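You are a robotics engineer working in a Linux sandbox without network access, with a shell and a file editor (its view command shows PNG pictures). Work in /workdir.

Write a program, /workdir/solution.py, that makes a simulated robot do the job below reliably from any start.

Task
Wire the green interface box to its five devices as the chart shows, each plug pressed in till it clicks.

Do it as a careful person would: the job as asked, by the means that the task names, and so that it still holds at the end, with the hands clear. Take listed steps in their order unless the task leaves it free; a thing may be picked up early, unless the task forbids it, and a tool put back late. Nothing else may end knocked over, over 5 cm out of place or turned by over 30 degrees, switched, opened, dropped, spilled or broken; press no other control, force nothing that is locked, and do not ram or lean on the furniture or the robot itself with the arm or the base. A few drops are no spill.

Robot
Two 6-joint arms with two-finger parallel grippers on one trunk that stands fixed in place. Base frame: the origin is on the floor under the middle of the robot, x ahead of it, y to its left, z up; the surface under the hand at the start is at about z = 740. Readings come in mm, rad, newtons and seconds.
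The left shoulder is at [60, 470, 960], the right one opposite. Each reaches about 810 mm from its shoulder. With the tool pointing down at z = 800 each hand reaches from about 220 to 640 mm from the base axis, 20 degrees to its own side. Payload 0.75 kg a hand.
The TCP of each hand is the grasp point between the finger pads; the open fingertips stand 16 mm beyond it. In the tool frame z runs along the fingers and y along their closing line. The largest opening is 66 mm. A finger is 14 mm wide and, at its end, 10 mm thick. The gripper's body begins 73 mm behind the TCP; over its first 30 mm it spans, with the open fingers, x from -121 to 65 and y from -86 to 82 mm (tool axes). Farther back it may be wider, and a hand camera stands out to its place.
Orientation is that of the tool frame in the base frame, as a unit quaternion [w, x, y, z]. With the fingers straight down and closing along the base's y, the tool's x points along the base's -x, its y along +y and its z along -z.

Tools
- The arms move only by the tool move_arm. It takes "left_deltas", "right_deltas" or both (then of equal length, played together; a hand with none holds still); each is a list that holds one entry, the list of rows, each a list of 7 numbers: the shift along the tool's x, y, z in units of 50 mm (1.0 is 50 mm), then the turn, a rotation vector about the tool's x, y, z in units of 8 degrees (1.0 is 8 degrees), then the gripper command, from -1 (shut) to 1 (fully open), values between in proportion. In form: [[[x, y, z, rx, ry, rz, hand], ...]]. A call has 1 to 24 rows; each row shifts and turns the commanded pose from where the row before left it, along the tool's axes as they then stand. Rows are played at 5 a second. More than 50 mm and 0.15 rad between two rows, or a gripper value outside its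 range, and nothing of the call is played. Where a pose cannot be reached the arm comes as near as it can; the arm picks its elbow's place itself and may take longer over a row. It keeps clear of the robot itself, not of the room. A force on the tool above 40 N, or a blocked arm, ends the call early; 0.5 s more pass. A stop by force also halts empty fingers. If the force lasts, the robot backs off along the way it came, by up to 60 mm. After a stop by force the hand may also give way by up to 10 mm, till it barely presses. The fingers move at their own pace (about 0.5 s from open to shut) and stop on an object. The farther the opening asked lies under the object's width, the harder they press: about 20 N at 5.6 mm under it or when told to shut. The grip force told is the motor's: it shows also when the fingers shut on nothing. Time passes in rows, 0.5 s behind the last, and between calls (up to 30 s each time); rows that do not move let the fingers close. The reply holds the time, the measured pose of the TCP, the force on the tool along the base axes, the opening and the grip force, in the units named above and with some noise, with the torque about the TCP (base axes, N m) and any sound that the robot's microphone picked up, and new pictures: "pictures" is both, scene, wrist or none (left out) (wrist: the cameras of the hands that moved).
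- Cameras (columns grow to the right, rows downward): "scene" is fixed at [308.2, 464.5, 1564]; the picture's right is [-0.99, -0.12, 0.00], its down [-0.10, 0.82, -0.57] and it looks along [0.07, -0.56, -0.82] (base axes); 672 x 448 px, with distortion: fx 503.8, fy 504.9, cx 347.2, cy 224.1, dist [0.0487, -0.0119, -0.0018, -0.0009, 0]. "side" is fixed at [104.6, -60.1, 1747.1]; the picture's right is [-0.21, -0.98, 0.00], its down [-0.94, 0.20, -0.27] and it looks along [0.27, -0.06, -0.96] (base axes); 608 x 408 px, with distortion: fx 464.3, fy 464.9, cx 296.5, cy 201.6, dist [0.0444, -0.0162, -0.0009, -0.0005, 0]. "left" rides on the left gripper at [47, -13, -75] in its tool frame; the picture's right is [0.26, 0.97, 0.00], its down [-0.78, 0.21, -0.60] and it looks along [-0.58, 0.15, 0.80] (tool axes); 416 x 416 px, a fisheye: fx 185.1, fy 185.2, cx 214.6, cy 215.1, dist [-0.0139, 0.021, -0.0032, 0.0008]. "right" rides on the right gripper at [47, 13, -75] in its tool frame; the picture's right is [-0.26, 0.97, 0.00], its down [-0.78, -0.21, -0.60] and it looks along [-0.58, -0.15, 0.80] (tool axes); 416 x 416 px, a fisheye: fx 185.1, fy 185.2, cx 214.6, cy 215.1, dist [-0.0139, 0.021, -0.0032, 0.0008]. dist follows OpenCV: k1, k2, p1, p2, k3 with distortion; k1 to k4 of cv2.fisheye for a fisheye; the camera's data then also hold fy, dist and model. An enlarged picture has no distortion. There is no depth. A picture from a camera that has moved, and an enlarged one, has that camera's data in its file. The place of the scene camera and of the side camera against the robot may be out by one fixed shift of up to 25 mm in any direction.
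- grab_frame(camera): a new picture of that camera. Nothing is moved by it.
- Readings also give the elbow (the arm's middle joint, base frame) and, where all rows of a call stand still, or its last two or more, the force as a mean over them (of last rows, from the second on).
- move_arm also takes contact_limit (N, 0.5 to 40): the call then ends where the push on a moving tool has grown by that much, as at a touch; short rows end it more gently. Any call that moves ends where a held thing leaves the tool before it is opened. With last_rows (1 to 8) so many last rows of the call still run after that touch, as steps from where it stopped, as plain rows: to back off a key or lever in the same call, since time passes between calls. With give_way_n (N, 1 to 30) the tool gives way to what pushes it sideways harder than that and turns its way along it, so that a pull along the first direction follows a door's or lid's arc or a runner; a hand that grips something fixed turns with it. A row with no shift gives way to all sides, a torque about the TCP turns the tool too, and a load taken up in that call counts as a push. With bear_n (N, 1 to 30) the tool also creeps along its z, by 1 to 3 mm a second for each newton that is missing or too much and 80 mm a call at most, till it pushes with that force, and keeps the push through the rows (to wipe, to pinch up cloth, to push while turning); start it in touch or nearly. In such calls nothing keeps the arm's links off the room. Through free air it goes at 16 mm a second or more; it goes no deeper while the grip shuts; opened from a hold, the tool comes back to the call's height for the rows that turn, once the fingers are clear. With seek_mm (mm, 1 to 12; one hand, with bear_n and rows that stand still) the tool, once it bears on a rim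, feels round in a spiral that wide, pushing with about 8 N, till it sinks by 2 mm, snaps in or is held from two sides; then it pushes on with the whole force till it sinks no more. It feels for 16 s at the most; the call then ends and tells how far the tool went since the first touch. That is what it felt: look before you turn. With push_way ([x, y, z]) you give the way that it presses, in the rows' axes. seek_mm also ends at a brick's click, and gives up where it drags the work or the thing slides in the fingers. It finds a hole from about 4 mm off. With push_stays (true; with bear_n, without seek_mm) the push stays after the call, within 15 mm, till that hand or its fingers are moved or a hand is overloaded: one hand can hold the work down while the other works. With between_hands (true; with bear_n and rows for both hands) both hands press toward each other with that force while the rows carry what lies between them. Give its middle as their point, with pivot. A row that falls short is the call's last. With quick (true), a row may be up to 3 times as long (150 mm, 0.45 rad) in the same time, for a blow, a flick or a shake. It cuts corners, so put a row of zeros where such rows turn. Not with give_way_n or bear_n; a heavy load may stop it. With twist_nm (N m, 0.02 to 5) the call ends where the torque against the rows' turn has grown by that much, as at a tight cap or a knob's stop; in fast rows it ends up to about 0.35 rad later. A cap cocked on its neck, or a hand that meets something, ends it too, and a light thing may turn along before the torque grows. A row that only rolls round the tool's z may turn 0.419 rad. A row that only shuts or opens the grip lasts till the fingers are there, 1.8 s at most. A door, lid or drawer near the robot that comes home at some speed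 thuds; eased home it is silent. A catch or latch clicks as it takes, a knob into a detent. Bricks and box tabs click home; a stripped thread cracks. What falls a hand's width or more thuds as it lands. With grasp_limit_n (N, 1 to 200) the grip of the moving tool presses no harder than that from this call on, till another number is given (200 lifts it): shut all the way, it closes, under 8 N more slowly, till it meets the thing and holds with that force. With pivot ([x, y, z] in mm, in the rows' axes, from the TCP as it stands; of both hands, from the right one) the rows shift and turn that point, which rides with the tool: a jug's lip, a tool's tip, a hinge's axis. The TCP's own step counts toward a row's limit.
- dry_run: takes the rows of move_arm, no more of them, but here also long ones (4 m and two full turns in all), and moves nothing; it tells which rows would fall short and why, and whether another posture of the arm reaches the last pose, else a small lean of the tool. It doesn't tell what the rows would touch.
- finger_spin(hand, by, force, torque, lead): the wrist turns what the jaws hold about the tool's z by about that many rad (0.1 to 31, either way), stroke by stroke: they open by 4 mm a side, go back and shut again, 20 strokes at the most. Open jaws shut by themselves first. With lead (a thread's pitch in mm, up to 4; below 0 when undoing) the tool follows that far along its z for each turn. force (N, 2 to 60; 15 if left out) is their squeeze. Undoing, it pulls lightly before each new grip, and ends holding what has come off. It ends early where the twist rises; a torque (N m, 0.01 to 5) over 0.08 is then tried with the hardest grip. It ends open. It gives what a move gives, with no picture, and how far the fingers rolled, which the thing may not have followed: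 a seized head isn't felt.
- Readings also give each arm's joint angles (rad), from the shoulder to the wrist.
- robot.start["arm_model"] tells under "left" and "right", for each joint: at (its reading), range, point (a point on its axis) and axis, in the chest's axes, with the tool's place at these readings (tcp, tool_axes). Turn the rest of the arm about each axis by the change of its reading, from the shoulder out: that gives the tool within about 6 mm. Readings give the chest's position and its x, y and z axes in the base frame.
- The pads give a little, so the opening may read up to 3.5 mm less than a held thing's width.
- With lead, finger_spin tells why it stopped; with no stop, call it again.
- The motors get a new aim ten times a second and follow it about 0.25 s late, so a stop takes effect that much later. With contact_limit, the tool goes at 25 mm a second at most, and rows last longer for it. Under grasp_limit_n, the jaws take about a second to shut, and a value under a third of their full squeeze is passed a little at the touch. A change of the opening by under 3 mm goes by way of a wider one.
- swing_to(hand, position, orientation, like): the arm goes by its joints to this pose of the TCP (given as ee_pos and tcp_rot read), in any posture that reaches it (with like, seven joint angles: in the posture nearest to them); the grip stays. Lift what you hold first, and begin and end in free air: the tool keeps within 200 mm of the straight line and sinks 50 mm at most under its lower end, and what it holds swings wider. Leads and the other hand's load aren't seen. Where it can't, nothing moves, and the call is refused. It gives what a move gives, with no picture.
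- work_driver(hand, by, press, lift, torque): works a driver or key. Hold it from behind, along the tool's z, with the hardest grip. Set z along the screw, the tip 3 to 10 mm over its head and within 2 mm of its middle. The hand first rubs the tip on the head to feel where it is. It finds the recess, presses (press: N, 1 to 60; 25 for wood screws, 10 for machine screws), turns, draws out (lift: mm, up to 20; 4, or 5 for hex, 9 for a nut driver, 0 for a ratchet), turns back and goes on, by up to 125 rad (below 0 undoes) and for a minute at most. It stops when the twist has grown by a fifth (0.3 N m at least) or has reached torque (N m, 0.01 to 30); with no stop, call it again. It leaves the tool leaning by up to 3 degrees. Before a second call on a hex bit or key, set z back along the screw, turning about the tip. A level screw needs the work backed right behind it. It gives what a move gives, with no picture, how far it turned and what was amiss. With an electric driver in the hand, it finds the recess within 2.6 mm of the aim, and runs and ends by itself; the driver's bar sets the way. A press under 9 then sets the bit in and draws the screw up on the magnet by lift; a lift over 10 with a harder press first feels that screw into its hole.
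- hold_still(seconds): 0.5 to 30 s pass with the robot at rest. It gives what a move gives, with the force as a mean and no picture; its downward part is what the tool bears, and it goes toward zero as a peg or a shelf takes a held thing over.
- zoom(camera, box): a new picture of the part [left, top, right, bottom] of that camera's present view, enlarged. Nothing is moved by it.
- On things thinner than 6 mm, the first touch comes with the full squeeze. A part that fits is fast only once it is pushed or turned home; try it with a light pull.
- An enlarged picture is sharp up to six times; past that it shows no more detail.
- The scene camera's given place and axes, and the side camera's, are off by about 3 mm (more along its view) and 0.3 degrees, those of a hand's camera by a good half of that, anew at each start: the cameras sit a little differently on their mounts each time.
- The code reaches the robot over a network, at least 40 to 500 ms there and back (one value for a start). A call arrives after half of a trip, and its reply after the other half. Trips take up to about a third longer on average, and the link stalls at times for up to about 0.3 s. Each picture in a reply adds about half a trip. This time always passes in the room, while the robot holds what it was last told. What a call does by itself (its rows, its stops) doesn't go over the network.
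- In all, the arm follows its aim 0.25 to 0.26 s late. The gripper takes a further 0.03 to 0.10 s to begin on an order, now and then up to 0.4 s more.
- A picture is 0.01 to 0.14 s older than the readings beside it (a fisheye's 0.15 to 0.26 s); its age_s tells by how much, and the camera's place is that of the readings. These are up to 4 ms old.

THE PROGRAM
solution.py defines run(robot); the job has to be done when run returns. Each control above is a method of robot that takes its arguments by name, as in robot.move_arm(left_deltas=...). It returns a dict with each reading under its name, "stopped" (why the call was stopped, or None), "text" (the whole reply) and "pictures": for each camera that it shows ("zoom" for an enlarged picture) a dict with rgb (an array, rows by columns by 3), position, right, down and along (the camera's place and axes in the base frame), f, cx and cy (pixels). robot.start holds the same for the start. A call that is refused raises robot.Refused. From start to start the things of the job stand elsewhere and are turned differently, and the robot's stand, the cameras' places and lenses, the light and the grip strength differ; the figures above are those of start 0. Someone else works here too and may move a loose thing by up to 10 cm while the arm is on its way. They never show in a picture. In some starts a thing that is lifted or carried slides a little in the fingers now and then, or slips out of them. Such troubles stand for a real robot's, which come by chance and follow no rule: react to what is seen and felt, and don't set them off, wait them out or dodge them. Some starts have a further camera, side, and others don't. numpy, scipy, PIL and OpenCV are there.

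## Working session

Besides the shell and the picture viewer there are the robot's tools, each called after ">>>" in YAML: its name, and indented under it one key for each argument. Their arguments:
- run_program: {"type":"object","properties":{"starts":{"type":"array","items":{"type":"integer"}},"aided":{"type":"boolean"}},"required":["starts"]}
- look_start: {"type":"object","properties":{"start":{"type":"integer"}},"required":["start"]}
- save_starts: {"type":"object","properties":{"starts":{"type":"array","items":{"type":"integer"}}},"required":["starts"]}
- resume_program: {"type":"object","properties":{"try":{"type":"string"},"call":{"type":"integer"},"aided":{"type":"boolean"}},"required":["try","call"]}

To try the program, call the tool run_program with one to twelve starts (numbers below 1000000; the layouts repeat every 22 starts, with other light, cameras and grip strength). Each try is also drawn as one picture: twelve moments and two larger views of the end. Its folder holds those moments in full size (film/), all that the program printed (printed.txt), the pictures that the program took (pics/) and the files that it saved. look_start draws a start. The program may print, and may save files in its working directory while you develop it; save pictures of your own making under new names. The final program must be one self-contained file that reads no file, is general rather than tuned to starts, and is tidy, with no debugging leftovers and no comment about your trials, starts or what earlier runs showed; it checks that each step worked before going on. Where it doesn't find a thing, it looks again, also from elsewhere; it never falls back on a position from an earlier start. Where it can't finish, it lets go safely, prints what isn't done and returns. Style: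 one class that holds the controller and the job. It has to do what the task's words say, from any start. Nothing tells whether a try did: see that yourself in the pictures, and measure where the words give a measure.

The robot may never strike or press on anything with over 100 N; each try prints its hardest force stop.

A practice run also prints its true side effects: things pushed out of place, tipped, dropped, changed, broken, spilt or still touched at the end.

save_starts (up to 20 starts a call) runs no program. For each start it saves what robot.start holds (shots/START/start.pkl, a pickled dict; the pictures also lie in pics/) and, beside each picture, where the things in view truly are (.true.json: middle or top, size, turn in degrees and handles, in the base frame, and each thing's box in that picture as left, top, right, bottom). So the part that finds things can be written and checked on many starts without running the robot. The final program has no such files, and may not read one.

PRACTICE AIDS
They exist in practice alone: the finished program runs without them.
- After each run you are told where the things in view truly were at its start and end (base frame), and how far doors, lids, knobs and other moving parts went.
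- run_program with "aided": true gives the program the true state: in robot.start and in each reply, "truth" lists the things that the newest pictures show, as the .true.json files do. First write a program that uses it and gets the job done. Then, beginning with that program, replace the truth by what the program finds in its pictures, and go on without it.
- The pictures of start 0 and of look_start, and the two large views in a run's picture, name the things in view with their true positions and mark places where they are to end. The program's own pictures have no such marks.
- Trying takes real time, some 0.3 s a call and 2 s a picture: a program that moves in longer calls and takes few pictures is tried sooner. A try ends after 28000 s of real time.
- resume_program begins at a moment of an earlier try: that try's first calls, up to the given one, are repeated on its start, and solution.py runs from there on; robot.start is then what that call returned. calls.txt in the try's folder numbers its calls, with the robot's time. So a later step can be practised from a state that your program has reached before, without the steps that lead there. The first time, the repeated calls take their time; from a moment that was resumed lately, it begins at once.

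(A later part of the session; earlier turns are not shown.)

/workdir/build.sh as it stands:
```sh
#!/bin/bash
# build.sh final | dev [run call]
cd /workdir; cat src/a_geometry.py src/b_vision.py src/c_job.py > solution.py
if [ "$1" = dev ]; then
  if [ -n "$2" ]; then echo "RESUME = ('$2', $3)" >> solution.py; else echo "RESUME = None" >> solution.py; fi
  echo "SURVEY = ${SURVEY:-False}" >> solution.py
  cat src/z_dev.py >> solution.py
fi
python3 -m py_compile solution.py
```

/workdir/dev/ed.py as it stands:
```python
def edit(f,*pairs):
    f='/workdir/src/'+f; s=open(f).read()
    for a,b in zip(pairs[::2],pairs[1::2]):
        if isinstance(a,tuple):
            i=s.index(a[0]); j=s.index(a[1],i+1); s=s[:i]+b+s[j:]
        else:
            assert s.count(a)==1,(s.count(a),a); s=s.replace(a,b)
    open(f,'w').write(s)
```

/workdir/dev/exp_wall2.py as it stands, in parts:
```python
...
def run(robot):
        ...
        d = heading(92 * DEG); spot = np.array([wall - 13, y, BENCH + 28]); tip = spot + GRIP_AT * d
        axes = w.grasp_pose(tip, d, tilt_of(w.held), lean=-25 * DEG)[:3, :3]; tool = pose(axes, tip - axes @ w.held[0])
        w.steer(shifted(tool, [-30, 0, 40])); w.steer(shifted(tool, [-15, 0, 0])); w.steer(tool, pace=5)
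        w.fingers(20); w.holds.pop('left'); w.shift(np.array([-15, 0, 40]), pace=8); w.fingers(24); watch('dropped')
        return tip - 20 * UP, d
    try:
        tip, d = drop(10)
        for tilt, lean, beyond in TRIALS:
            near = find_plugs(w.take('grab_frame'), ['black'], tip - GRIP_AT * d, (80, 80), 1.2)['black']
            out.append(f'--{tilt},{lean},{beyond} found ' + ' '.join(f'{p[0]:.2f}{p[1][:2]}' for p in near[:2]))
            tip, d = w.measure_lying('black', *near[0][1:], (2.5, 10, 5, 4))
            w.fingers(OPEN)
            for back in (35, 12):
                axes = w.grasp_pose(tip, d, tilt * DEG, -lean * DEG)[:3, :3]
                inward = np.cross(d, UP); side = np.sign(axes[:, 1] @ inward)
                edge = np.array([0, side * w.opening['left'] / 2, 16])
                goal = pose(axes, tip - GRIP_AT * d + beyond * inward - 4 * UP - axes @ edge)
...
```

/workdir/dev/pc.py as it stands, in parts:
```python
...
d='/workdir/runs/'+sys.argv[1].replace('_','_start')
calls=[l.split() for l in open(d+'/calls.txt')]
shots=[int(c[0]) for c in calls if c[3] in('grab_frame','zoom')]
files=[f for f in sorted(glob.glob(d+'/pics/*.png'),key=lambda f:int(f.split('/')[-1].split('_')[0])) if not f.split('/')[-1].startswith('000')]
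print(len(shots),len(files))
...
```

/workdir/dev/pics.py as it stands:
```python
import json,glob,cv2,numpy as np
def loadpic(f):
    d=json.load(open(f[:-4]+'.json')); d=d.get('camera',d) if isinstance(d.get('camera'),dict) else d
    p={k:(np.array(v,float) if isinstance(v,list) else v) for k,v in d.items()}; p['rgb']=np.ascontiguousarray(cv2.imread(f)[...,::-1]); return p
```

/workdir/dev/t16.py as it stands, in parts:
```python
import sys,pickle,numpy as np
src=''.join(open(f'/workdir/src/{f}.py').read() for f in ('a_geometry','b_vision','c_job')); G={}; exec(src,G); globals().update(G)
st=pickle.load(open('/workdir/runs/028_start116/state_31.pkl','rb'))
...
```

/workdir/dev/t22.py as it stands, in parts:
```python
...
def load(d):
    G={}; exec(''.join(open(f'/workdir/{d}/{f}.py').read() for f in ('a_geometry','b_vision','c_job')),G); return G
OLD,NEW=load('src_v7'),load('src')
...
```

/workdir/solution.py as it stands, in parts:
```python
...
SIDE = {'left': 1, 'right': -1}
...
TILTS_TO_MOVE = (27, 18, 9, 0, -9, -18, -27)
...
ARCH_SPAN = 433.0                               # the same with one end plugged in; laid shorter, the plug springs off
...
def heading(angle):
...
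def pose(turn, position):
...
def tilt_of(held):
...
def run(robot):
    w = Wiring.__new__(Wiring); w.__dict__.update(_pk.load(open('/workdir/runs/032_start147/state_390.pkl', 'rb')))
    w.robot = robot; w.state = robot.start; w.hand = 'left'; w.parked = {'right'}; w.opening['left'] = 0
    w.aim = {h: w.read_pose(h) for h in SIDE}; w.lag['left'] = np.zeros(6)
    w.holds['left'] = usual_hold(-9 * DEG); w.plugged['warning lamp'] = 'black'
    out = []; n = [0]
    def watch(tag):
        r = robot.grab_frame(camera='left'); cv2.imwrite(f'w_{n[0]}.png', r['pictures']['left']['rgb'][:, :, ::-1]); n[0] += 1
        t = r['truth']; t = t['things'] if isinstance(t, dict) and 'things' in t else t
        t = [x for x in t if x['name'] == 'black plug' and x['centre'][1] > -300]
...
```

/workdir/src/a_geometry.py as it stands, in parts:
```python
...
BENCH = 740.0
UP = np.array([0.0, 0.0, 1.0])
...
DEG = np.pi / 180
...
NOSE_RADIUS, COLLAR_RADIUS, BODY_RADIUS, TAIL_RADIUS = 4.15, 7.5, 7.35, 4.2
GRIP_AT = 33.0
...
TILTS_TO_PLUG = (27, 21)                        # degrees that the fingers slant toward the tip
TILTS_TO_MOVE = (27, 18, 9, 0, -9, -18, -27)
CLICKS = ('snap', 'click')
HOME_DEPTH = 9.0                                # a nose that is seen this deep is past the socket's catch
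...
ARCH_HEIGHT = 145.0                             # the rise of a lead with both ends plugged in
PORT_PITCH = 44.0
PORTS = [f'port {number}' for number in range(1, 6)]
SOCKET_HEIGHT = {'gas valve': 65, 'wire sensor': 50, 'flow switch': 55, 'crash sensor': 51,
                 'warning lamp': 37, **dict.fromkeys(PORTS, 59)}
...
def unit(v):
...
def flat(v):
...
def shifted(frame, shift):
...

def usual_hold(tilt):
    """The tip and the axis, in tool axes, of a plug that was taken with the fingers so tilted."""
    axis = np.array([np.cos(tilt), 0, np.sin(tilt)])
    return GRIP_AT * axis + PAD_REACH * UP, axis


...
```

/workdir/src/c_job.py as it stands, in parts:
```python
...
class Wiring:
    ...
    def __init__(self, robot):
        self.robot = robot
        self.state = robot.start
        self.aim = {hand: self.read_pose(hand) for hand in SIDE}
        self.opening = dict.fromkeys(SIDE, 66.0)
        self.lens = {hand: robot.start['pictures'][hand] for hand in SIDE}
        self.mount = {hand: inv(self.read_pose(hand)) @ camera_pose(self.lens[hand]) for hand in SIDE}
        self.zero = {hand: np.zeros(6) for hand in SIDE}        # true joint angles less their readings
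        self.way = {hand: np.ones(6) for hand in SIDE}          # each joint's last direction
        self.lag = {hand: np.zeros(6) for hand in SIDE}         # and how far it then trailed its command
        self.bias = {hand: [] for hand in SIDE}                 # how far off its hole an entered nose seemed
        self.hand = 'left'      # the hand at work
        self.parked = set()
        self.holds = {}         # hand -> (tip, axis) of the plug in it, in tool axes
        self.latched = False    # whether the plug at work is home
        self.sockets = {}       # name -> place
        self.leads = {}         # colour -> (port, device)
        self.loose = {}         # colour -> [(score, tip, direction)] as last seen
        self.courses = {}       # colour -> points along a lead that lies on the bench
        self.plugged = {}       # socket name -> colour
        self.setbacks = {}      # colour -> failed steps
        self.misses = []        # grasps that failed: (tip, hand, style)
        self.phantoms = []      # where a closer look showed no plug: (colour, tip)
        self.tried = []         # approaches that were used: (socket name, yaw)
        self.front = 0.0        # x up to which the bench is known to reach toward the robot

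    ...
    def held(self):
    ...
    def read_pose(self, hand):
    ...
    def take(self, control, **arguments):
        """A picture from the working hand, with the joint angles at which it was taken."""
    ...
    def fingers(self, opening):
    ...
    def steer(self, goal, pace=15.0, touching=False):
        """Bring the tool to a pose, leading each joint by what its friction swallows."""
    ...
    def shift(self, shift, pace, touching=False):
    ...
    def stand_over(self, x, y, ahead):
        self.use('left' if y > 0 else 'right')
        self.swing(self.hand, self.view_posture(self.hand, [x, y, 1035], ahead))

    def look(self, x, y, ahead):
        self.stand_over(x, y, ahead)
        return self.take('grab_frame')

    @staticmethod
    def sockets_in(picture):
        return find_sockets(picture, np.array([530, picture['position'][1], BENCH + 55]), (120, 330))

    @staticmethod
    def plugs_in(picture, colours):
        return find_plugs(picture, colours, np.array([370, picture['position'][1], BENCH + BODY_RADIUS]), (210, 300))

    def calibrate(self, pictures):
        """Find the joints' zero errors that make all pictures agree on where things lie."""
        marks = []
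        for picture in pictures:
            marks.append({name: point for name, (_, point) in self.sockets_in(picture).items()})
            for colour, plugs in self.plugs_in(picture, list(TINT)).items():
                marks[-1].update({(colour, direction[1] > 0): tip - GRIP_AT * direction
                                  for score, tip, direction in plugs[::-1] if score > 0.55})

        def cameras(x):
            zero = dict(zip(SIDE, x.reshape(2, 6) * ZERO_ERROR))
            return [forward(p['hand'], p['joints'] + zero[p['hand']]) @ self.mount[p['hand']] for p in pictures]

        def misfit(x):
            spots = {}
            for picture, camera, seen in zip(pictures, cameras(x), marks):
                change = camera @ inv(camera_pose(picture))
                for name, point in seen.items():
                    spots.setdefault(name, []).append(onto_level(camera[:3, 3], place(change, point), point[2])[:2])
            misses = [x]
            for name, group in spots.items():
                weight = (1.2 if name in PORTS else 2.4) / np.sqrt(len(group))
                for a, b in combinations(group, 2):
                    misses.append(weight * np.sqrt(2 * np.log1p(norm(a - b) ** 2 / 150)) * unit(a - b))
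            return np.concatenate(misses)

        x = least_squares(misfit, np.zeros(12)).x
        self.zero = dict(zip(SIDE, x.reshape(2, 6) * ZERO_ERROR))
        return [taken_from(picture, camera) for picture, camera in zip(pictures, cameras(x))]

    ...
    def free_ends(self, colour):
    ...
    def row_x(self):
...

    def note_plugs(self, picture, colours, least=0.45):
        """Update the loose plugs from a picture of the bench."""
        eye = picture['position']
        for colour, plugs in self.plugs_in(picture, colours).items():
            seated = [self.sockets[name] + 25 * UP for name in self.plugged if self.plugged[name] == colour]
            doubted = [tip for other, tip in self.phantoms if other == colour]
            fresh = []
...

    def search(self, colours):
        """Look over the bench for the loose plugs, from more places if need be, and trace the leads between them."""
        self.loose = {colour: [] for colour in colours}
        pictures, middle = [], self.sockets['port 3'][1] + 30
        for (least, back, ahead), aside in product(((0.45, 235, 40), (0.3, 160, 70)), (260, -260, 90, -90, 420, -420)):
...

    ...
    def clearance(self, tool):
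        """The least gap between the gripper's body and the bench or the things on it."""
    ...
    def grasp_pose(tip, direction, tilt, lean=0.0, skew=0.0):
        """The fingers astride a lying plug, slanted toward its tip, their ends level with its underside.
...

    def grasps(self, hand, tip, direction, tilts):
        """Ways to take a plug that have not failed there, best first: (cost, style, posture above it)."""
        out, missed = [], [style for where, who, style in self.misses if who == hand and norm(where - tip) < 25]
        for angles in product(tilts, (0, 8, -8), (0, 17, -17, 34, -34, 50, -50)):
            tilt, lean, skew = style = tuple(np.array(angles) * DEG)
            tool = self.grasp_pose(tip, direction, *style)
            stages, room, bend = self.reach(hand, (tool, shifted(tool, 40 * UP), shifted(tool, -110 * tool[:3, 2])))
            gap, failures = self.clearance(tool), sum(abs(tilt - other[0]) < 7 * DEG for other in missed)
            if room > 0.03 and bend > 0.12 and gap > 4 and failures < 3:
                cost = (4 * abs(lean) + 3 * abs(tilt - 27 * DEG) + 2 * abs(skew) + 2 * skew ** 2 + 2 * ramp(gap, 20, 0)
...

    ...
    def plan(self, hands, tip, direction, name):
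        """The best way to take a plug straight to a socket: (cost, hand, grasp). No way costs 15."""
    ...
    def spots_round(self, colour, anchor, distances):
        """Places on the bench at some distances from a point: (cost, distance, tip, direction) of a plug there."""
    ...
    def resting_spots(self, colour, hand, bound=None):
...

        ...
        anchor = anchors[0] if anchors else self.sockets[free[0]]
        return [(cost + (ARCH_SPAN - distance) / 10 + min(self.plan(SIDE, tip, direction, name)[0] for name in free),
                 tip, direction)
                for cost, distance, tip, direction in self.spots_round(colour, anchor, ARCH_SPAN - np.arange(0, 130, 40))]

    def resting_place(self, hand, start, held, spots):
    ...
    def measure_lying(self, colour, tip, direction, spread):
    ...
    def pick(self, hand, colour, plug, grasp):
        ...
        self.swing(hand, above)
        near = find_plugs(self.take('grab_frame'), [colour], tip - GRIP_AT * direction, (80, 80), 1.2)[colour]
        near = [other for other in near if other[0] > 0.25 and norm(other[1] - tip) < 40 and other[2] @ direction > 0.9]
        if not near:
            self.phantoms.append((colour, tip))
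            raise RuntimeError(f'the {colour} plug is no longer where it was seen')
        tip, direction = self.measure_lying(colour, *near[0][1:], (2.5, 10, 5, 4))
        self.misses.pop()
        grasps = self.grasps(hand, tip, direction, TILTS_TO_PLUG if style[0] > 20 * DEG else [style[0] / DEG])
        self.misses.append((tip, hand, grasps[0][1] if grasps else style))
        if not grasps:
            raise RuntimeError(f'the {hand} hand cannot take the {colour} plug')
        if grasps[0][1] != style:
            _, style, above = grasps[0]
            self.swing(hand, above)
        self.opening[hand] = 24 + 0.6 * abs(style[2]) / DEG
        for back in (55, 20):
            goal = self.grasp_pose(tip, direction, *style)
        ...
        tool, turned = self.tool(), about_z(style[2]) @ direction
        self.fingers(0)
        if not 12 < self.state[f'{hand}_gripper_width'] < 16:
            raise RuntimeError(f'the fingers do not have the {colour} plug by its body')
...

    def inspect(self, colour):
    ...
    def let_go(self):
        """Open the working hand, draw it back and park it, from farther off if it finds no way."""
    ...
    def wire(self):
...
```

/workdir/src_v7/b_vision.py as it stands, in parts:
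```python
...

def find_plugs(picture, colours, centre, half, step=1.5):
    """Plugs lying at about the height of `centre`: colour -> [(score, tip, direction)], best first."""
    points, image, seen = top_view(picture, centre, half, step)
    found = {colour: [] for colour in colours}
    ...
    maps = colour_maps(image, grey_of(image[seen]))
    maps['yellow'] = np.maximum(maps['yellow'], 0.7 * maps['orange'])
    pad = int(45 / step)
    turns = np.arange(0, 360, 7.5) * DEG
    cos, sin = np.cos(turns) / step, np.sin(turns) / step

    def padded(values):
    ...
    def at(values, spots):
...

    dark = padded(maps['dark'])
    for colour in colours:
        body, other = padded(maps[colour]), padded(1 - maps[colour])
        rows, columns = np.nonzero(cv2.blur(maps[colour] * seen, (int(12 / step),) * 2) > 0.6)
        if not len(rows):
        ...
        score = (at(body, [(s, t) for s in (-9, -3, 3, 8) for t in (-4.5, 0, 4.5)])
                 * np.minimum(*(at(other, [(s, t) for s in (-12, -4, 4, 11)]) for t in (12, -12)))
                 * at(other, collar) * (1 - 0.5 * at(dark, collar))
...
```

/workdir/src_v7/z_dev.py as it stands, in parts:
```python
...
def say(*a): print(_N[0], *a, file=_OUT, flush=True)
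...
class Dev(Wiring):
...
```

```bash
cd /workdir; sed -n 1,175p src/b_vision.py
```

```text
# ---------------------------------------------------------------- finding things in a picture

def project(picture, points):
    rays = points - picture['position']
    x, y, z = rays @ picture['right'], rays @ picture['down'], rays @ picture['along']
    k = picture.get('dist')
    if picture.get('model') == 'fisheye':
        radius = np.hypot(x, y) + 1e-9
        angle = np.arctan2(radius, z)
        scale = angle * np.polyval([*k[::-1], 1], angle ** 2) / radius
    elif k is not None:
        scale = np.polyval([k[1], k[0], 1], (x * x + y * y) / z ** 2) / z
    else:
        scale = 1 / z
    return np.stack([picture['cx'] + picture['f'] * x * scale,
                     picture['cy'] + picture.get('fy', picture['f']) * y * scale], -1)


def camera_pose(picture):
    axes = np.array([picture['right'], picture['down'], picture['along']]).T
    return pose(Rotation.from_matrix(axes).as_matrix(), picture['position'])


def taken_from(picture, camera):
    """The same picture with its camera at another pose."""
    return dict(picture, right=camera[:3, 0], down=camera[:3, 1], along=camera[:3, 2], position=camera[:3, 3])


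def sample(image, pixels):
    maps = pixels.astype(np.float32).reshape(-1, pixels.shape[-2], 2)
    values = cv2.remap(image, maps[..., 0], maps[..., 1], cv2.INTER_LINEAR, borderMode=cv2.BORDER_REPLICATE)
    return values.reshape(pixels.shape[:-1] + image.shape[2:])


def inside(picture, pixels):
    rows, columns = picture['rgb'].shape[:2]
    return ((pixels > 1) & (pixels < [columns - 2, rows - 2])).all(-1)


def onto_level(eye, point, height):
    """Where the line of sight through a point meets a level plane."""
    return eye + (point - eye) * (height - eye[2]) / (point[2] - eye[2])


def view_of(picture, points):
    """The colours at a grid of points, and which of them are in view."""
    pixels, rays = project(picture, points), points - picture['position']
    seen = (rays @ picture['along'] > 0.47 * norm(rays, axis=2)) & inside(picture, pixels)
    return sample(picture['rgb'].astype(np.float32), pixels), seen


def top_view(picture, centre, half, step):
    """A level patch as if seen from above: its points, their colours and which are in view."""
    xs, ys = (centre[i] + np.arange(-half[i], half[i], step) for i in (0, 1))
    points = np.stack(np.broadcast_arrays(xs[:, None], ys[None], centre[2]), -1)
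    return points, *view_of(picture, points)


def grey_of(pixels):
    """The colour of the pale, dull background, against which all other colours are judged."""
    level = pixels.mean(1)
    pale = pixels[(level >= 0.6 * np.percentile(level, 90)) & (pixels.min(1) >= 0.6 * pixels.max(1))]
    return np.median(pale if len(pale) else pixels, 0)


def colour_maps(image, grey):
    """For each colour name, how well each pixel bears it out (0 to 1)."""
    relative = ((image + 4) / (grey + 4)).astype(np.float32)
    hue, saturation, value = np.moveaxis(cv2.cvtColor(relative, cv2.COLOR_RGB2HSV), 2, 0)
    vivid = ramp(saturation, 0.2, 0.45) * ramp(value, 0.15, 0.3)
    maps = {name: vivid * ramp(abs((hue - middle + 180) % 360 - 180), 1.3 * width, 0.8 * width)
            for name, (middle, width) in HUE.items()}
    maps['black'] = ramp(value, 0.72, 0.45) * np.maximum(ramp(saturation, 0.5, 0.3), ramp(value, 0.3, 0.15))
    maps['dark'] = ramp(value, 0.85, 0.5) * np.maximum(ramp(saturation, 0.6, 0.4), ramp(value, 0.35, 0.2))
    maps['white'] = ramp(value, 0.7, 0.95) * ramp(saturation, 0.4, 0.25)
    return maps


def peaks(score, apart, least):
    """Indices of the local maxima of a map, best first."""
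    top = (score >= cv2.dilate(score, np.ones((2 * apart + 1,) * 2))) & (score > least)
    return sorted(zip(*np.nonzero(top)), key=lambda index: -score[index])


def round_about(image, radius, count=8):
    """Copies of an image, each holding the values at one spot on a circle round every pixel."""
    turns = np.arange(count) * 2 * np.pi / count
    return np.array([np.roll(image, (round(radius * np.cos(t)), round(radius * np.sin(t))), (0, 1)) for t in turns])


def ring_map(image, seen):
    """How much each pixel of a top view (1 mm a pixel) looks like the hole of a free socket."""
    grey = cv2.GaussianBlur(image.mean(2), (0, 0), 1.0)
    ring = np.sort(round_about(grey, 7.7, 12), 0)
    even = ramp(ring[1] / (ring[-2] + 1), 0.35, 0.7)
    hole = np.maximum(grey, round_about(grey, 2).mean(0))
    return np.maximum(ring[1] - hole, 0) / (ring[1] + 30) * even * round_about(seen, 10).all(0)


def find_sockets(picture, centre, half):
    """The free sockets in a picture, told apart by what surrounds them: name -> (score, place)."""
    points, image, seen = top_view(picture, centre, half, 1.0)
    if seen.sum() < 1000:
        return {}
    score, maps = ring_map(image, seen), colour_maps(image, grey_of(image[seen]))
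    rings = peaks(score, 10, 0.2)[:25]
    rim = {name: np.sort(round_about(maps[name], 14, 12), 0)[3:].mean(0) for name in ('red', 'blue', 'black', 'white')}
    pale = [ring for ring in rings if rim['white'][ring] > 0.5]
    found = dict(zip(PORTS, port_row(pale, score)))

    def area(values, ring, ahead, aside):
        row, column = ring
        return values[max(row + ahead[0], 0):row + ahead[1], max(column - aside, 0):column + aside].sum()

    brass = np.maximum(maps['orange'], maps['yellow'])
    for ring in rings:
        dome = area(maps['orange'], ring, (10, 100), 70) > 500
        looks = {'crash sensor': rim['red'][ring], 'wire sensor': rim['blue'][ring],
                 'warning lamp' if dome else 'gas valve': rim['black'][ring]}
        name = max(looks, key=looks.get)
        if looks[name] > 0.4 and (name != 'gas valve' or area(brass, ring, (-60, 25), 35) > 15):
            found.setdefault(name, ring)
    for ring in pale:
        apart = abs(np.array(list(found.values())).reshape(-1, 2) - ring)
        in_row = ((apart[:, 0] < 22) & (apart[:, 1] < 140)).any() and (apart.max(1) > 60).all()
        if in_row and score[ring] > 0.28 and area(brass, ring, (-60, 0), 35) > 15:
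            found.setdefault('flow switch', ring)
    return {name: (score[ring], onto_level(picture['position'], points[ring], BENCH + SOCKET_HEIGHT[name]))
            for name, ring in found.items()}


def find_socket_again(picture, name, row, plugged):
    """Likely places of one socket, judged also by the pattern it forms with its neighbours.

    row: the expected places of those sockets; plugged: the colours of the plugs that sit in some.
    """
    reach, middle, eye = 55, row[name], picture['position']
    _, image, seen = top_view(picture, middle, (130, 250), 1.0)
    if seen.sum() < 1000:
        return []
    rings, maps = ring_map(image, seen), colour_maps(image, grey_of(image[seen]))
    seen = round_about(seen, 10).all(0)

    def around(values, point):
        spot = (onto_level(eye, point, middle[2]) - middle)[:2] + [130, 250]
        return cv2.getRectSubPix(values.astype(np.float32), (2 * reach,) * 2, tuple(spot[::-1] - 0.5))

    rays = top_view(picture, middle, (reach, reach), 1.0)[0] - eye
    nearest = eye + rays * (rays @ (middle - eye) / (rays ** 2).sum(2))[..., None]
    own = around(rings, middle)
    total = np.minimum(own, 0.4) * 2.5 - (norm(nearest - middle, axis=2) / 25) ** 2
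    for other, point in row.items():
        if other in plugged:
            point, evidence = point + 20 * UP, cv2.blur(maps[plugged[other]], (9, 9))
        else:
            evidence = np.minimum(rings, 0.4) * 2.5
        if other != name:
            total += around((cv2.dilate(evidence, np.ones((13, 13))) - 0.4) * seen, point)
    spots = sorted(peaks(own, 4, 0.08), key=lambda spot: -total[spot] - own[spot])
    return [nearest[spot] for spot in spots if total[spot] > total[spots[0]] - 0.8][:3]


def port_row(rings, score):
    """The five evenly spaced rings that stand out best, from left to right as the robot sees them."""
    best, best_score = [], 0
    for first in rings:
        for last in rings:
            span = np.subtract(last, first)
            if abs(norm(span) / (4 * PORT_PITCH) - 1) < 0.2 and span[1] < -abs(span[0]):
                slots = first + np.outer(np.arange(5) / 4, span)
                gaps = norm(slots[:, None] - np.array(rings), axis=2)
                row = [rings[i] for i in gaps.argmin(1)]
                weakest = min(score[ring] for ring in row)
                if gaps.min(1).max() < 6 and weakest > best_score:
                    best, best_score = row, weakest
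```

```bash
cd /workdir/dev; cat > t23.py <<'E'
import sys,glob,json,cv2,numpy as np
src=''.join(open(f'/workdir/src/{f}.py').read() for f in ('a_geometry','b_vision'))
old="np.minimum(*(at(other, [(s, t) for s in (-12, -4, 4, 11)]) for t in (12, -12)))"
assert old in src
def variant(k):
    G={}; exec(src.replace(old,f"(lambda a,b:(1-{k})*np.minimum(a,b)+{k}*np.maximum(a,b))(*(at(other, [(s, t) for s in (-12, -4, 4, 11)]) for t in (12, -12)))"),G); return G
V=[variant(k) for k in (0,0.35,0.6)]
d='/workdir/runs/031_start147'
calls=[l.split() for l in open(d+'/calls.txt')]
shots=[int(c[0]) for c in calls if c[3] in('grab_frame','zoom')]
files=[f for f in sorted(glob.glob(d+'/pics/*.png'),key=lambda f:int(f.split('/')[-1].split('_')[0])) if not f.split('/')[-1].startswith('000')]
for c,f in zip(shots,files):
    if not 555<=c<=612: continue
    j=json.load(open(f[:-4]+'.json'))
    if c==555: print(list(j))
    p={k:(np.array(v) if isinstance(v,list) else v) for k,v in j.items()}; p['rgb']=cv2.imread(f)[:,:,::-1].copy()
    for a,b in (('f','fx'),):
        if a not in p: p[a]=p[b]
    o=f"{c} eye{p['position'][:2].round()}"
    for G in V:
        r=G['find_plugs'](p,['black'],np.array([370,p['position'][1],747.35]),(210,300))['black']
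        true=[x for x in r if np.linalg.norm(x[1][:2]-[484,55])<30 and x[2][1]>0.9]; false=[x for x in r if not any(x is t for t in true)]
        o+=f" | T{max([x[0] for x in true]+[0]):.2f} F"+(f"{false[0][0]:.2f}({false[0][1][0]:.0f},{false[0][1][1]:.0f})" if false else '-')
    print(o)
E
python3 t23.py; cd ..; python3 dev/pc.py 031_147 3 400 585 595 600 >/dev/null
```

```text
['position', 'right', 'down', 'along', 'f', 'cx', 'cy', 'fy', 'dist', 'model', 'age_s']
555 eye[312. 211.] | T0.00 F0.20(270,53) | T0.00 F0.23(280,370) | T0.00 F0.38(449,53)
560 eye[ 314. -311.] | T0.00 F0.18(551,-322) | T0.00 F0.19(578,-240) | T0.00 F0.33(578,-240)
565 eye[313.  40.] | T0.00 F0.24(520,301) | T0.29 F0.29(522,305) | T0.50 F0.33(522,303)
570 eye[ 312. -140.] | T0.00 F0.27(500,-324) | T0.00 F0.28(500,-324) | T0.00 F0.29(557,-167)
575 eye[310. 369.] | T0.00 F0.25(255,400) | T0.00 F0.26(256,400) | T0.00 F0.28(256,400)
580 eye[ 315. -445.] | T0.00 F0.20(506,-378) | T0.00 F0.21(505,-378) | T0.00 F0.28(542,-365)
585 eye[387. 210.] | T0.00 F0.19(490,-92) | T0.21 F0.24(518,293) | T0.36 F0.40(517,293)
590 eye[ 389. -310.] | T0.00 F0.22(550,-129) | T0.00 F0.24(550,-129) | T0.00 F0.30(551,-239)
595 eye[389.  39.] | T0.00 F0.28(541,2) | T0.28 F0.28(541,2) | T0.49 F0.36(516,302)
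600 eye[ 388. -139.] | T0.00 F0.29(505,-321) | T0.37 F0.36(554,-118) | T0.56 F0.42(554,-118)
607 eye[311. 211.] | T0.00 F0.21(270,54) | T0.00 F0.23(280,369) | T0.00 F0.32(283,370)
612 eye[ 314. -311.] | T0.00 F0.19(527,-274) | T0.00 F0.20(580,-241) | T0.00 F0.35(580,-241)
```

View /workdir/out/a.png

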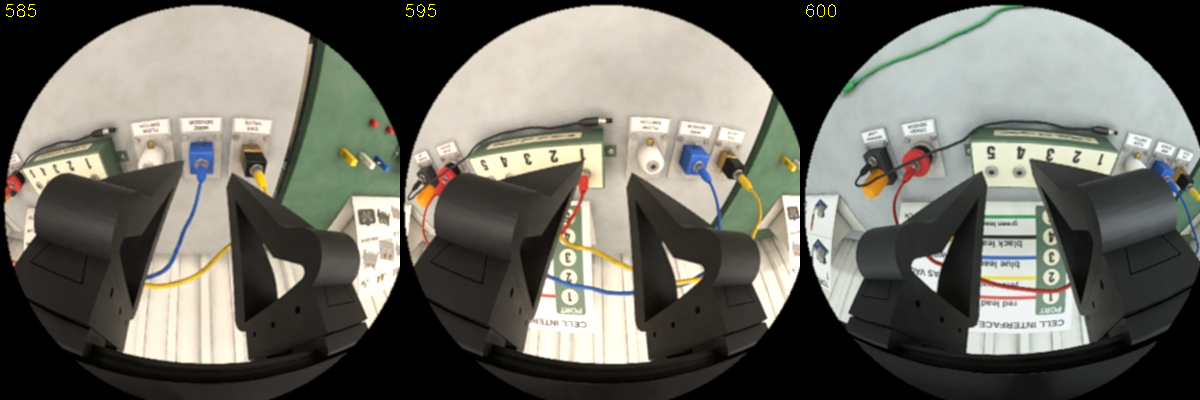

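```bash
cd /workdir; cat > /tmp/e2.py <<'E'
import sys; sys.path.append('/workdir/dev')
from ed import edit
edit('a_geometry.py',
 "PORT_PITCH = 44.0\n",
 "PORT_PITCH = 44.0\nBOX_FRONT, BOX_BACK, BOX_END = 58, 34, 119      # from the middle port to the walls\n",
 "CLICKS = (", "WALL_LEAN = 20                                  # degrees of side lean that put a finger flat against a wall\nCLICKS = (",
 "def usual_hold(", '''def gap_to_box(points, sockets):
    """How far points are from the box as seen from above; below zero within it. Far, if its place is unknown."""
    if PORTS[0] not in sockets:
        return np.full(points.shape[:-1], 999.0)
    row, offsets = unit(flat(sockets[PORTS[0]] - sockets[PORTS[-1]])), points - sockets['port 3']
    behind = offsets @ np.cross(row, UP)
    return np.max([-behind - BOX_FRONT, behind - BOX_BACK, abs(offsets @ row) - BOX_END], 0)


def usual_hold(''')
edit('b_vision.py',
 '''def find_plugs(picture, colours, centre, half, step=1.5):
    """Plugs lying at about the height of `centre`: colour -> [(score, tip, direction)], best first."""
''', '''def find_plugs(picture, colours, sockets, centre, half, step=1.5):
    """Plugs lying at about the height of `centre`: colour -> [(score, tip, direction)], best first.

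    The box, which `sockets` place, and the shadow along its walls count as background.
    """
''',
 '''    maps['yellow'] = np.maximum(maps['yellow'], 0.7 * maps['orange'])
    pad =''', '''    maps['yellow'] = np.maximum(maps['yellow'], 0.7 * maps['orange'])
    gap = gap_to_box(points, sockets)
    pad =''',
 "    dark = padded(maps['dark'])\n    for colour in colours:\n        body, other = padded(maps[colour]), padded(1 - maps[colour])\n",
 "    dark = padded(maps['dark'] * (gap > 0))\n    for colour in colours:\n        body, other = padded(maps[colour] * (gap > -2)), padded(np.maximum(1 - maps[colour], gap < 5))\n")
edit('c_job.py',
 '''    @staticmethod
    def plugs_in(picture, colours):
        return find_plugs(picture, colours, np.array([370, picture['position'][1], BENCH + BODY_RADIUS]), (210, 300))
''', '''    def plugs_in(self, picture, colours):
        centre = np.array([370, picture['position'][1], BENCH + BODY_RADIUS])
        return find_plugs(picture, colours, self.sockets, centre, (210, 300))
''',
 '''        near = find_plugs(self.take('grab_frame'), [colour], tip - GRIP_AT * direction, (80, 80), 1.2)[colour]
''', '''        picture = self.take('grab_frame')
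        near = find_plugs(picture, [colour], self.sockets, tip - GRIP_AT * direction, (80, 80), 1.2)[colour]
''',
 '''    def grasps(self, hand, tip, direction, tilts):
''', '''    @staticmethod
    def drag_for(direction, lean):
        """The shift by which fingers that lean away from a wall draw a plug off it; none for other grasps."""
        return 35 * np.sign(lean) * (abs(lean) >= WALL_LEAN * DEG) * np.cross(direction, UP)

    def grasps(self, hand, tip, direction, tilts):
''',
 '''        for angles in product(tilts, (0, 8, -8), (0, 17, -17, 34, -34, 50, -50)):
''', '''        styles = product(tilts, (0, 8, -8), (0, 17, -17, 34, -34, 50, -50))
        if gap_to_box(tip - GRIP_AT * direction, self.sockets) < 28:
            styles = product([tilt for tilt in tilts if abs(tilt) < 10], (WALL_LEAN, -WALL_LEAN), [0])
        for angles in styles:
''',
 '''            gap, failures = self.clearance(tool), sum(abs(tilt - other[0]) < 7 * DEG for other in missed)
''', '''            gap = self.clearance(shifted(tool, self.drag_for(direction, lean) / 2))
            failures = sum(abs(tilt - other[0]) < 7 * DEG for other in missed)
''',
 '''        self.opening[hand] = 24 + 0.6 * abs(style[2]) / DEG
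''', '''        drag = self.drag_for(direction, style[1])
        self.opening[hand] = 18 if drag.any() else 24 + 0.6 * abs(style[2]) / DEG
''',
 '''        self.fingers(0)
        if not 12 <''', '''        if drag.any():
            self.shift(drag, pace=4, touching=True)
        self.fingers(0)
        if not 12 <''')
E
python3 /tmp/e2.py; ./build.sh final; cd dev; python3 - <<'E'
import re
s=open('t23.py').read()
a=s.index('old='); b=s.index("d='/workdir")
s=s[:a]+"G={}; exec(src,G); V=[(0,0),(4,0),(-4,0)]\n"+s[b:]
s=s.replace("for G in V:","for dx,dy in V:\n        S={p_:np.array([554+dx,8-44*i+dy,799.]) for i,p_ in enumerate(G['PORTS'])}").replace("['black'],np.array([370","['black'],S,np.array([370").replace("    if c==555: print(list(j))\n","")
open('t24.py','w').write(s)
E
python3 t24.py
```

```text
555 eye[312. 211.] | T0.00 F0.20(270,53) | T0.00 F0.20(270,53) | T0.00 F0.20(270,53)
560 eye[ 314. -311.] | T0.00 F0.22(495,-78) | T0.00 F0.18(551,-322) | T0.00 F0.26(492,-92)
565 eye[313.  40.] | T0.82 F0.30(484,29) | T0.55 F0.31(493,20) | T0.83 F0.34(478,32)
570 eye[ 312. -140.] | T0.00 F0.32(493,-185) | T0.00 F0.31(483,-188) | T0.00 F0.30(484,-183)
575 eye[310. 369.] | T0.00 F0.25(255,400) | T0.00 F0.25(255,400) | T0.00 F0.25(255,400)
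580 eye[ 315. -445.] | T0.00 F0.22(507,-208) | T0.00 F0.20(506,-378) | T0.00 F0.25(507,-207)
585 eye[387. 210.] | T0.59 F0.36(487,26) | T0.45 F0.31(493,26) | T0.59 F0.36(485,26)
590 eye[ 389. -310.] | T0.00 F0.28(580,-227) | T0.00 F0.28(580,-227) | T0.00 F0.28(580,-227)
595 eye[389.  39.] | T0.81 F0.42(503,-207) | T0.54 F0.38(508,-210) | T0.81 F0.36(487,-176)
600 eye[ 388. -139.] | T0.74 F0.40(493,-23) | T0.74 F0.36(513,-206) | T0.60 F0.29(505,-321)
607 eye[311. 211.] | T0.00 F0.21(270,54) | T0.00 F0.21(270,54) | T0.00 F0.21(270,54)
612 eye[ 314. -311.] | T0.00 F0.22(495,-86) | T0.00 F0.19(527,-274) | T0.00 F0.26(492,-92)
```

```bash
cd /workdir/dev; cat sol.py | head -40; cat > t25.py <<'E'
import sys,glob,json,pickle,cv2,numpy as np
from multiprocessing import Pool
G={}; exec(''.join(open(f'/workdir/src/{f}.py').read() for f in ('a_geometry','b_vision')),G)
def one(d):
    log=pickle.load(open(d+'/log.pkl','rb')); S=pickle.load(open(sorted(glob.glob(d+'/state_*.pkl'))[0],'rb'))['sockets']
    files=[f for f in sorted(glob.glob(d+'/pics/*.png'),key=lambda f:int(f.split('/')[-1].split('_')[0])) if not f.split('/')[-1].startswith('000')]
    out=[]; cnt=0
    for e in log:
        if e[0]!='find_plugs' or e[1] is None or e[1]<8: continue
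        f=files[e[1]]; p={k:(np.array(v) if isinstance(v,list) else v) for k,v in json.load(open(f[:-4]+'.json')).items()}; p['rgb']=cv2.imread(f)[:,:,::-1].copy()
        p=G['taken_from'](p,e[4]); r=G['find_plugs'](p,e[2][0],S,*e[2][1:]); cnt+=1
        for c in r:
            for x in r[c]:
                old=max([o[0] for o in e[3][c] if np.linalg.norm(o[1]-x[1])<20]+[0])
                if x[0]>0.36 and x[0]>old+0.08: out.append(f'{c[:3]}{x[0]*100:.0f}<{old*100:.0f}({x[1][0]-S["port 3"][0]:.0f},{x[1][1]-S["port 3"][1]:.0f})#{e[1]}')
            for o in e[3][c]:
                new=max([x[0] for x in r[c] if np.linalg.norm(o[1]-x[1])<20]+[0])
                if o[0]>0.45 and new<o[0]-0.08: out.append(f'LOST {c[:3]}{o[0]*100:.0f}>{new*100:.0f}')
    return d.split('/')[-1]+f' {cnt} '+' '.join(out)
with Pool(2) as p: print('\n'.join(p.map(one,sorted(sum((glob.glob(f'/workdir/runs/{a}*') for a in sys.argv[1:]),[])))))
E
python3 t25.py 028 029 | cut -c1-260
```

```text
exec(''.join(open('/workdir/src/'+f).read() for f in ('a_geometry.py','b_vision.py','c_job.py')))
import pickle,json,glob,time
np.set_printoptions(precision=1,suppress=True,linewidth=200)
RIG={'gas valve':(544,343),'wire sensor':(544,256),'flow switch':(544,170),**{f'port {i+1}':(554,58-44*i) for i in range(5)},'crash sensor':(546,-252),'warning lamp':(532,-360)}
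def offline(s,dx=0,dy=0):
    class R: start=pickle.load(open(f'/workdir/shots/{s}/start.pkl','rb'))
    w=Wiring(R); w.sockets={k:np.array([v[0]+dx,v[1]+dy,BENCH+SOCKET_HEIGHT[k]]) for k,v in RIG.items()}; return w
from pics import loadpic
from mont import mont
class Run:
    def __init__(s,pre):
        s.dir=sorted(glob.glob(f'/workdir/runs/{pre}')+glob.glob(f'/workdir/runs/{pre}_*'))[0]; s.files=[f for f in sorted(glob.glob(s.dir+'/pics/*.png'),key=lambda f:int(f.split('/')[-1].split('_')[0])) if '/000_' not in f]
        s.log=pickle.load(open(s.dir+'/log.pkl','rb'))
    def state(s,n):
        w=offline(0); w.__dict__.update(pickle.load(open(f'{s.dir}/state_{n}.pkl','rb'))); return w
    def pic(s,n):
        p=loadpic(s.files[n]); C=[l[4] for l in s.log if l[0][:2]=='fi' and l[1]==n and len(l)>4]
        return taken_from(p,C[-1]) if C else p
    def show(s,n,marks=True,scale=1):
        p=s.pic(n); im=cv2.resize(p['rgb'][...,::-1],None,fx=scale,fy=scale,interpolation=cv2.INTER_CUBIC)
        for l in s.log:
            if marks and l[1]==n and l[0] in('fit_plug','fit_ring'):
                P=(plug_outline(*l[3][:2],p['position'],l[2][0]) if l[0]=='fit_plug' else ring_outline(*l[3][:2],p['position']))[0]
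                for u in project(p,P): cv2.circle(im,tuple(int(v) for v in ((u+.5)*scale-.5)*16),14,(255,0,255) if l[0]=='fit_ring' else (0,255,255),-1,cv2.LINE_AA,4)
        return im
028_start110 23 bla45<0(-83,-118)#10
028_start111 20 
028_start112 23 bla38<0(-70,-112)#10 bla43<0(-64,85)#112 bla41<0(-62,56)#112 bla42<0(-64,85)#143 bla40<0(-62,56)#143 bla45<0(-64,88)#180 bla43<0(-62,57)#180
028_start113 23 bla47<0(-59,-12)#39 bla41<0(-61,14)#39 bla47<0(-59,-13)#69 bla40<0(-61,14)#69 bla47<0(-59,-11)#102 bla40<0(-61,16)#102 bla43<0(-59,-13)#134 bla38<0(-59,-4)#134 bla47<0(-59,-13)#155 bla42<0(-61,14)#155
028_start114 20 bla44<0(-58,79)#46 bla42<0(-58,78)#81 bla40<0(-57,74)#119
028_start115 26 bla60<0(16,128)#9 bla55<0(41,107)#9 bla50<0(10,-124)#10 bla42<20(47,-64)#10 bla41<0(42,-112)#10 bla50<0(10,-124)#28 bla40<20(49,-66)#28 bla40<0(42,-112)#28 bla40<0(-59,11)#75 bla41<0(-59,11)#109
028_start116 20 bla38<0(-65,113)#40 bla44<0(-65,111)#70 bla38<0(-62,79)#70
028_start119 27 bla60<0(17,127)#9 bla48<0(45,112)#9 bla47<0(10,-124)#10 bla41<0(42,-112)#10 bla39<0(-72,-112)#10
028_start120 20 bla42<0(-66,111)#47 bla38<0(-63,77)#47 bla44<0(-59,-30)#48 bla39<0(-61,-3)#48 bla43<0(-64,110)#88 bla39<0(-67,78)#88 bla38<0(-59,-16)#89 bla36<0(-60,-31)#89 bla39<0(-66,113)#126 bla44<0(-59,-31)#127 bla38<0(-61,-4)#127
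028_start121 23 bla46<0(-59,96)#40 bla44<0(-62,69)#40 bla47<0(-63,97)#74 bla45<0(-62,67)#74 bla48<0(-63,98)#105 bla46<0(-63,67)#105 bla46<0(-59,94)#136 bla44<0(-62,67)#136 bla47<0(-63,98)#158 bla45<0(-63,67)#158
028_start128 20 bla37<0(-61,-6)#55 bla38<0(-61,-8)#93 bla38<0(-58,-14)#131
028_start131 20 
029_start185227 23 bla58<0(20,125)#9 bla57<0(43,107)#9 bla48<0(11,-123)#10 bla37<0(46,-113)#10
029_start248143 27 bla48<0(21,127)#9 bla38<0(42,104)#9 bla49<22(45,-66)#10 bla48<0(10,-124)#10 bla41<0(46,-112)#10 bla45<0(-61,-18)#34 bla43<0(-61,-3)#34 bla45<0(-61,-19)#76 bla40<0(-61,-8)#76 bla43<0(-61,-17)#107 bla40<0(-61,-7)#107
029_start381079 20 bla38<0(-58,95)#41
029_start390288 29 bla40<0(-62,-40)#49 bla42<0(-62,-39)#87 bla41<0(-59,-40)#125 bla45<0(-52,134)#127 bla40<0(-59,-34)#139
029_start538924 22 
029_start63815 32 
029_start693346 23 
029_start786206 20 
029_start920091 24 bla38<0(-63,105)#53 bla37<0(-61,74)#53
029_start957701 23 bla39<0(-74,-113)#10
029_start962095 20 bla37<0(-57,-122)#10
029_start96776 20 
```

```bash
cd /workdir; grep -h SETBACK runs/02[4-9]*/dev.txt | sed 's/^[0-9]* SETBACK //; s/\(red\|blue\|black\|green\|yellow\) //' | cut -c1-60 | sort | uniq -c | sort -rn | head; cat > /tmp/e3.py <<'E'
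import sys; sys.path.append('/workdir/dev')
from ed import edit
edit('a_geometry.py', '''within it. Far, if its place is unknown."""
    if PORTS[0] not in sockets:
        return np.full(points.shape[:-1], 999.0)
''', '''within it."""
''')
edit('b_vision.py',
 'def find_plugs(picture, colours, sockets, centre, half, step=1.5):', 'def find_plugs(picture, colours, centre, half, step=1.5, sockets=None):',
 "    The box, which `sockets` place, and the shadow along its walls count as background.\n",
 "    Given the sockets, the box and the shadow along its walls count as background.\n",
 "    gap = gap_to_box(points, sockets)\n", "    gap = gap_to_box(points, sockets) if sockets else np.inf\n")
edit('c_job.py',
 ('    def plugs_in(self', '    def calibrate('),
 '''    @staticmethod
    def plugs_in(picture, colours, sockets=None):
        centre = np.array([370, picture['position'][1], BENCH + BODY_RADIUS])
        return find_plugs(picture, colours, centre, (210, 300), sockets=sockets)

''',
 '''    def note_plugs(self, picture, colours, least=0.45):
        """Update the loose plugs from a picture of the bench."""
        eye = picture['position']
        for colour, plugs in self.plugs_in(picture, colours).items():
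''', '''    def note_plugs(self, picture, colours, keen=False):
        """Update the loose plugs from a picture of the bench. keen: take faint ones too, and those against the box."""
        eye, least = picture['position'], 0.3 if keen else 0.45
        for colour, plugs in self.plugs_in(picture, colours, self.sockets if keen else None).items():
''',
 ('        self.loose = {colour: [] for colour in colours}\n', '        self.courses = {}\n        for colour, plugs'),
 '''        def missing():
            return [colour for colour, plugs in self.loose.items()
                    if sum(score > 0 for score, _, _ in plugs) < len(self.free_ends(colour))]

        self.loose, pictures = {colour: [] for colour in colours}, []
        stations = np.clip(self.sockets['port 3'][1] + [290, -230, 120, -60, 450, -390], -450, 450)
        for y in stations:
            if len(pictures) < 2 or missing():
                pictures.append(self.look(self.row_x() - 235, y, 40))
                self.note_plugs(pictures[-1], colours)
        if sought := missing():
            for y in stations:
                pictures.append(self.look(self.row_x() - 160, y, 70))
                self.note_plugs(pictures[-1], sought, keen=True)
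''',
 ('        picture = self.take(\'grab_frame\')\n        near = find_plugs', '        grasps = self.grasps(hand, tip, direction, TILTS_TO_PLUG if'),
 '''        self.phantoms.append((colour, tip))
        near = find_plugs(self.take('grab_frame'), [colour], tip - GRIP_AT * direction, (80, 80), 1.2, self.sockets)
        near = [other for score, *other in near[colour]
                if score > 0.25 and norm(other[0] - tip) < 40 and other[1] @ direction > 0.9]
        if not near:
            raise RuntimeError(f'the {colour} plug is no longer where it was seen')
        tip, direction = self.measure_lying(colour, *near[0], (2.5, 10, 5, 4))
        self.phantoms.pop()
        self.misses.pop()
''')
E
python3 /tmp/e3.py; ./build.sh final; awk 'length>120' solution.py; sed -n '/    def pick(/,/    def inspect/p' src/c_job.py
```

```text
     26 no hand can take the plug
     21 no plug is in sight
      8 the left hand cannot take the plug on as it holds it
      3 the plug sits badly in the left hand
      2 the fingers do not have the plug by its body
      1 the plug sits badly in the right hand
      1 the plug is not seen in the fingers
      1 the plug is no longer where it was seen
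      1 the arm was stopped in row 7 (right hand): the force on the 
      1 the arm was stopped in row 7 (left hand): the held thing lef
                for cost, distance, tip, direction in self.spots_round(colour, anchor, ARCH_SPAN - np.arange(0, 130, 40))]
    def pick(self, hand, colour, plug, grasp):
        (_, tip, direction), (_, style, above) = plug, grasp
        self.use(hand)
        self.misses.append((tip, hand, style))
        self.swing(hand, above)
        self.phantoms.append((colour, tip))
        near = find_plugs(self.take('grab_frame'), [colour], tip - GRIP_AT * direction, (80, 80), 1.2, self.sockets)
        near = [other for score, *other in near[colour]
                if score > 0.25 and norm(other[0] - tip) < 40 and other[1] @ direction > 0.9]
        if not near:
            raise RuntimeError(f'the {colour} plug is no longer where it was seen')
        tip, direction = self.measure_lying(colour, *near[0], (2.5, 10, 5, 4))
        self.phantoms.pop()
        self.misses.pop()
        grasps = self.grasps(hand, tip, direction, TILTS_TO_PLUG if style[0] > 20 * DEG else [style[0] / DEG])
        self.misses.append((tip, hand, grasps[0][1] if grasps else style))
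        if not grasps:
            raise RuntimeError(f'the {hand} hand cannot take the {colour} plug')
        if grasps[0][1] != style:
            _, style, above = grasps[0]
            self.swing(hand, above)
        drag = self.drag_for(direction, style[1])
        self.opening[hand] = 18 if drag.any() else 24 + 0.6 * abs(style[2]) / DEG
        for back in (55, 20):
            goal = self.grasp_pose(tip, direction, *style)
            self.steer(shifted(goal, -back * goal[:3, 2]))
            tip, direction = self.measure_lying(colour, tip, direction, (2, 4, 3, 2))
        goal = self.grasp_pose(tip, direction, *style)
        short = self.sink(goal, goal[:3, 2], 12)
        if short > 12.5:
            raise RuntimeError(f'something bars the way to the {colour} plug')
        if style[2]:
            self.fingers(21)
            self.sink(goal, goal[:3, 2], short - 1)
        tool, turned = self.tool(), about_z(style[2]) @ direction
        if drag.any():
            self.shift(drag, pace=4, touching=True)
        self.fingers(0)
        if not 12 < self.state[f'{hand}_gripper_width'] < 16:
            raise RuntimeError(f'the fingers do not have the {colour} plug by its body')
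        self.holds[hand] = (place(inv(tool), tip + GRIP_AT * (turned - direction)) * [1, 0, 1],
                            unit(tool[:3, :3].T @ turned * [1, 0, 1]))
        self.shift(40 * UP, pace=10)
        self.inspect(colour)
        self.misses.pop()

    def inspect(self, colour):
```

```bash
cd /workdir; cat > /tmp/e4.py <<'E'
import sys; sys.path.append('/workdir/dev')
from ed import edit
edit('c_job.py',
"""        grasps = self.grasps(hand, tip, direction, TILTS_TO_PLUG if style[0] > 20 * DEG else [style[0] / DEG])
""","""        tilts = TILTS_TO_PLUG if style[0] > 20 * DEG else [style[0] / DEG]
        grasps = self.grasps(hand, tip, direction, tilts) or self.grasps(hand, tip, direction, TILTS_TO_MOVE)
""",
"""        return [(cost + (ARCH_SPAN - distance) / 10 + min(self.plan(SIDE, tip, direction, name)[0] for name in free),
                 tip, direction)
                for cost, distance, tip, direction in self.spots_round(colour, anchor, ARCH_SPAN - np.arange(0, 130, 40))]
""","""        spots = self.spots_round(colour, anchor, ARCH_SPAN - np.arange(0, 130, 40))
        return [(cost + (ARCH_SPAN - distance) / 10 + min(self.plan(SIDE, tip, direction, name)[0] for name in free),
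                 tip, direction) for cost, distance, tip, direction in spots]
""")
E
python3 /tmp/e4.py; cat > dev/exp_wall3.py <<'E'

def run(robot):
    w = Dev.__new__(Dev); w.__dict__.update(_pk.load(open('/workdir/runs/032_start147/state_390.pkl', 'rb')))
    w.robot = robot; w.state = robot.start; w.hand = 'left'; w.parked = {'right'}; w.opening['left'] = 0
    w.aim = {h: w.read_pose(h) for h in SIDE}; w.lag['left'] = np.zeros(6)
    w.holds['left'] = usual_hold(-9 * DEG); w.plugged['warning lamp'] = 'black'; w.setbacks['green'] = 10
    try:
        w.shift(40 * UP, pace=8); w.inspect('black'); wall = w.sockets['port 2'][0] - 55
        d = heading(95 * DEG); spot = np.array([wall - OFF, Y, BENCH + 30]); tip = spot + GRIP_AT * d
        axes = w.grasp_pose(tip, d, tilt_of(w.held), lean=-25 * DEG)[:3, :3]; tool = pose(axes, tip - axes @ w.held[0])
        w.steer(shifted(tool, [-30, 0, 40])); w.steer(shifted(tool, [-15, 0, 0])); w.steer(tool, pace=5)
        w.fingers(20); w.holds.pop('left'); w.shift(np.array([-15, 0, 50]), pace=8); w.let_go()
        w.check_plugs = lambda: None
        w.wire()
    except Exception as e: say('CRASH', _tb.format_exc()); print('FAILED', repr(e)[:150])
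    _pk.dump(_LOG, open('log.pkl', 'wb')); print(w.plugged, w.setbacks)
E
cat > dev/exp2.sh <<'E'
#!/bin/bash
cd /workdir; ./build.sh dev; echo "$2" >> solution.py; cat dev/$1 >> solution.py; python3 -m py_compile solution.py
E
chmod +x dev/exp2.sh; dev/exp2.sh exp_wall3.py "OFF, Y = 13, 10"
```

```text
(no output)
```

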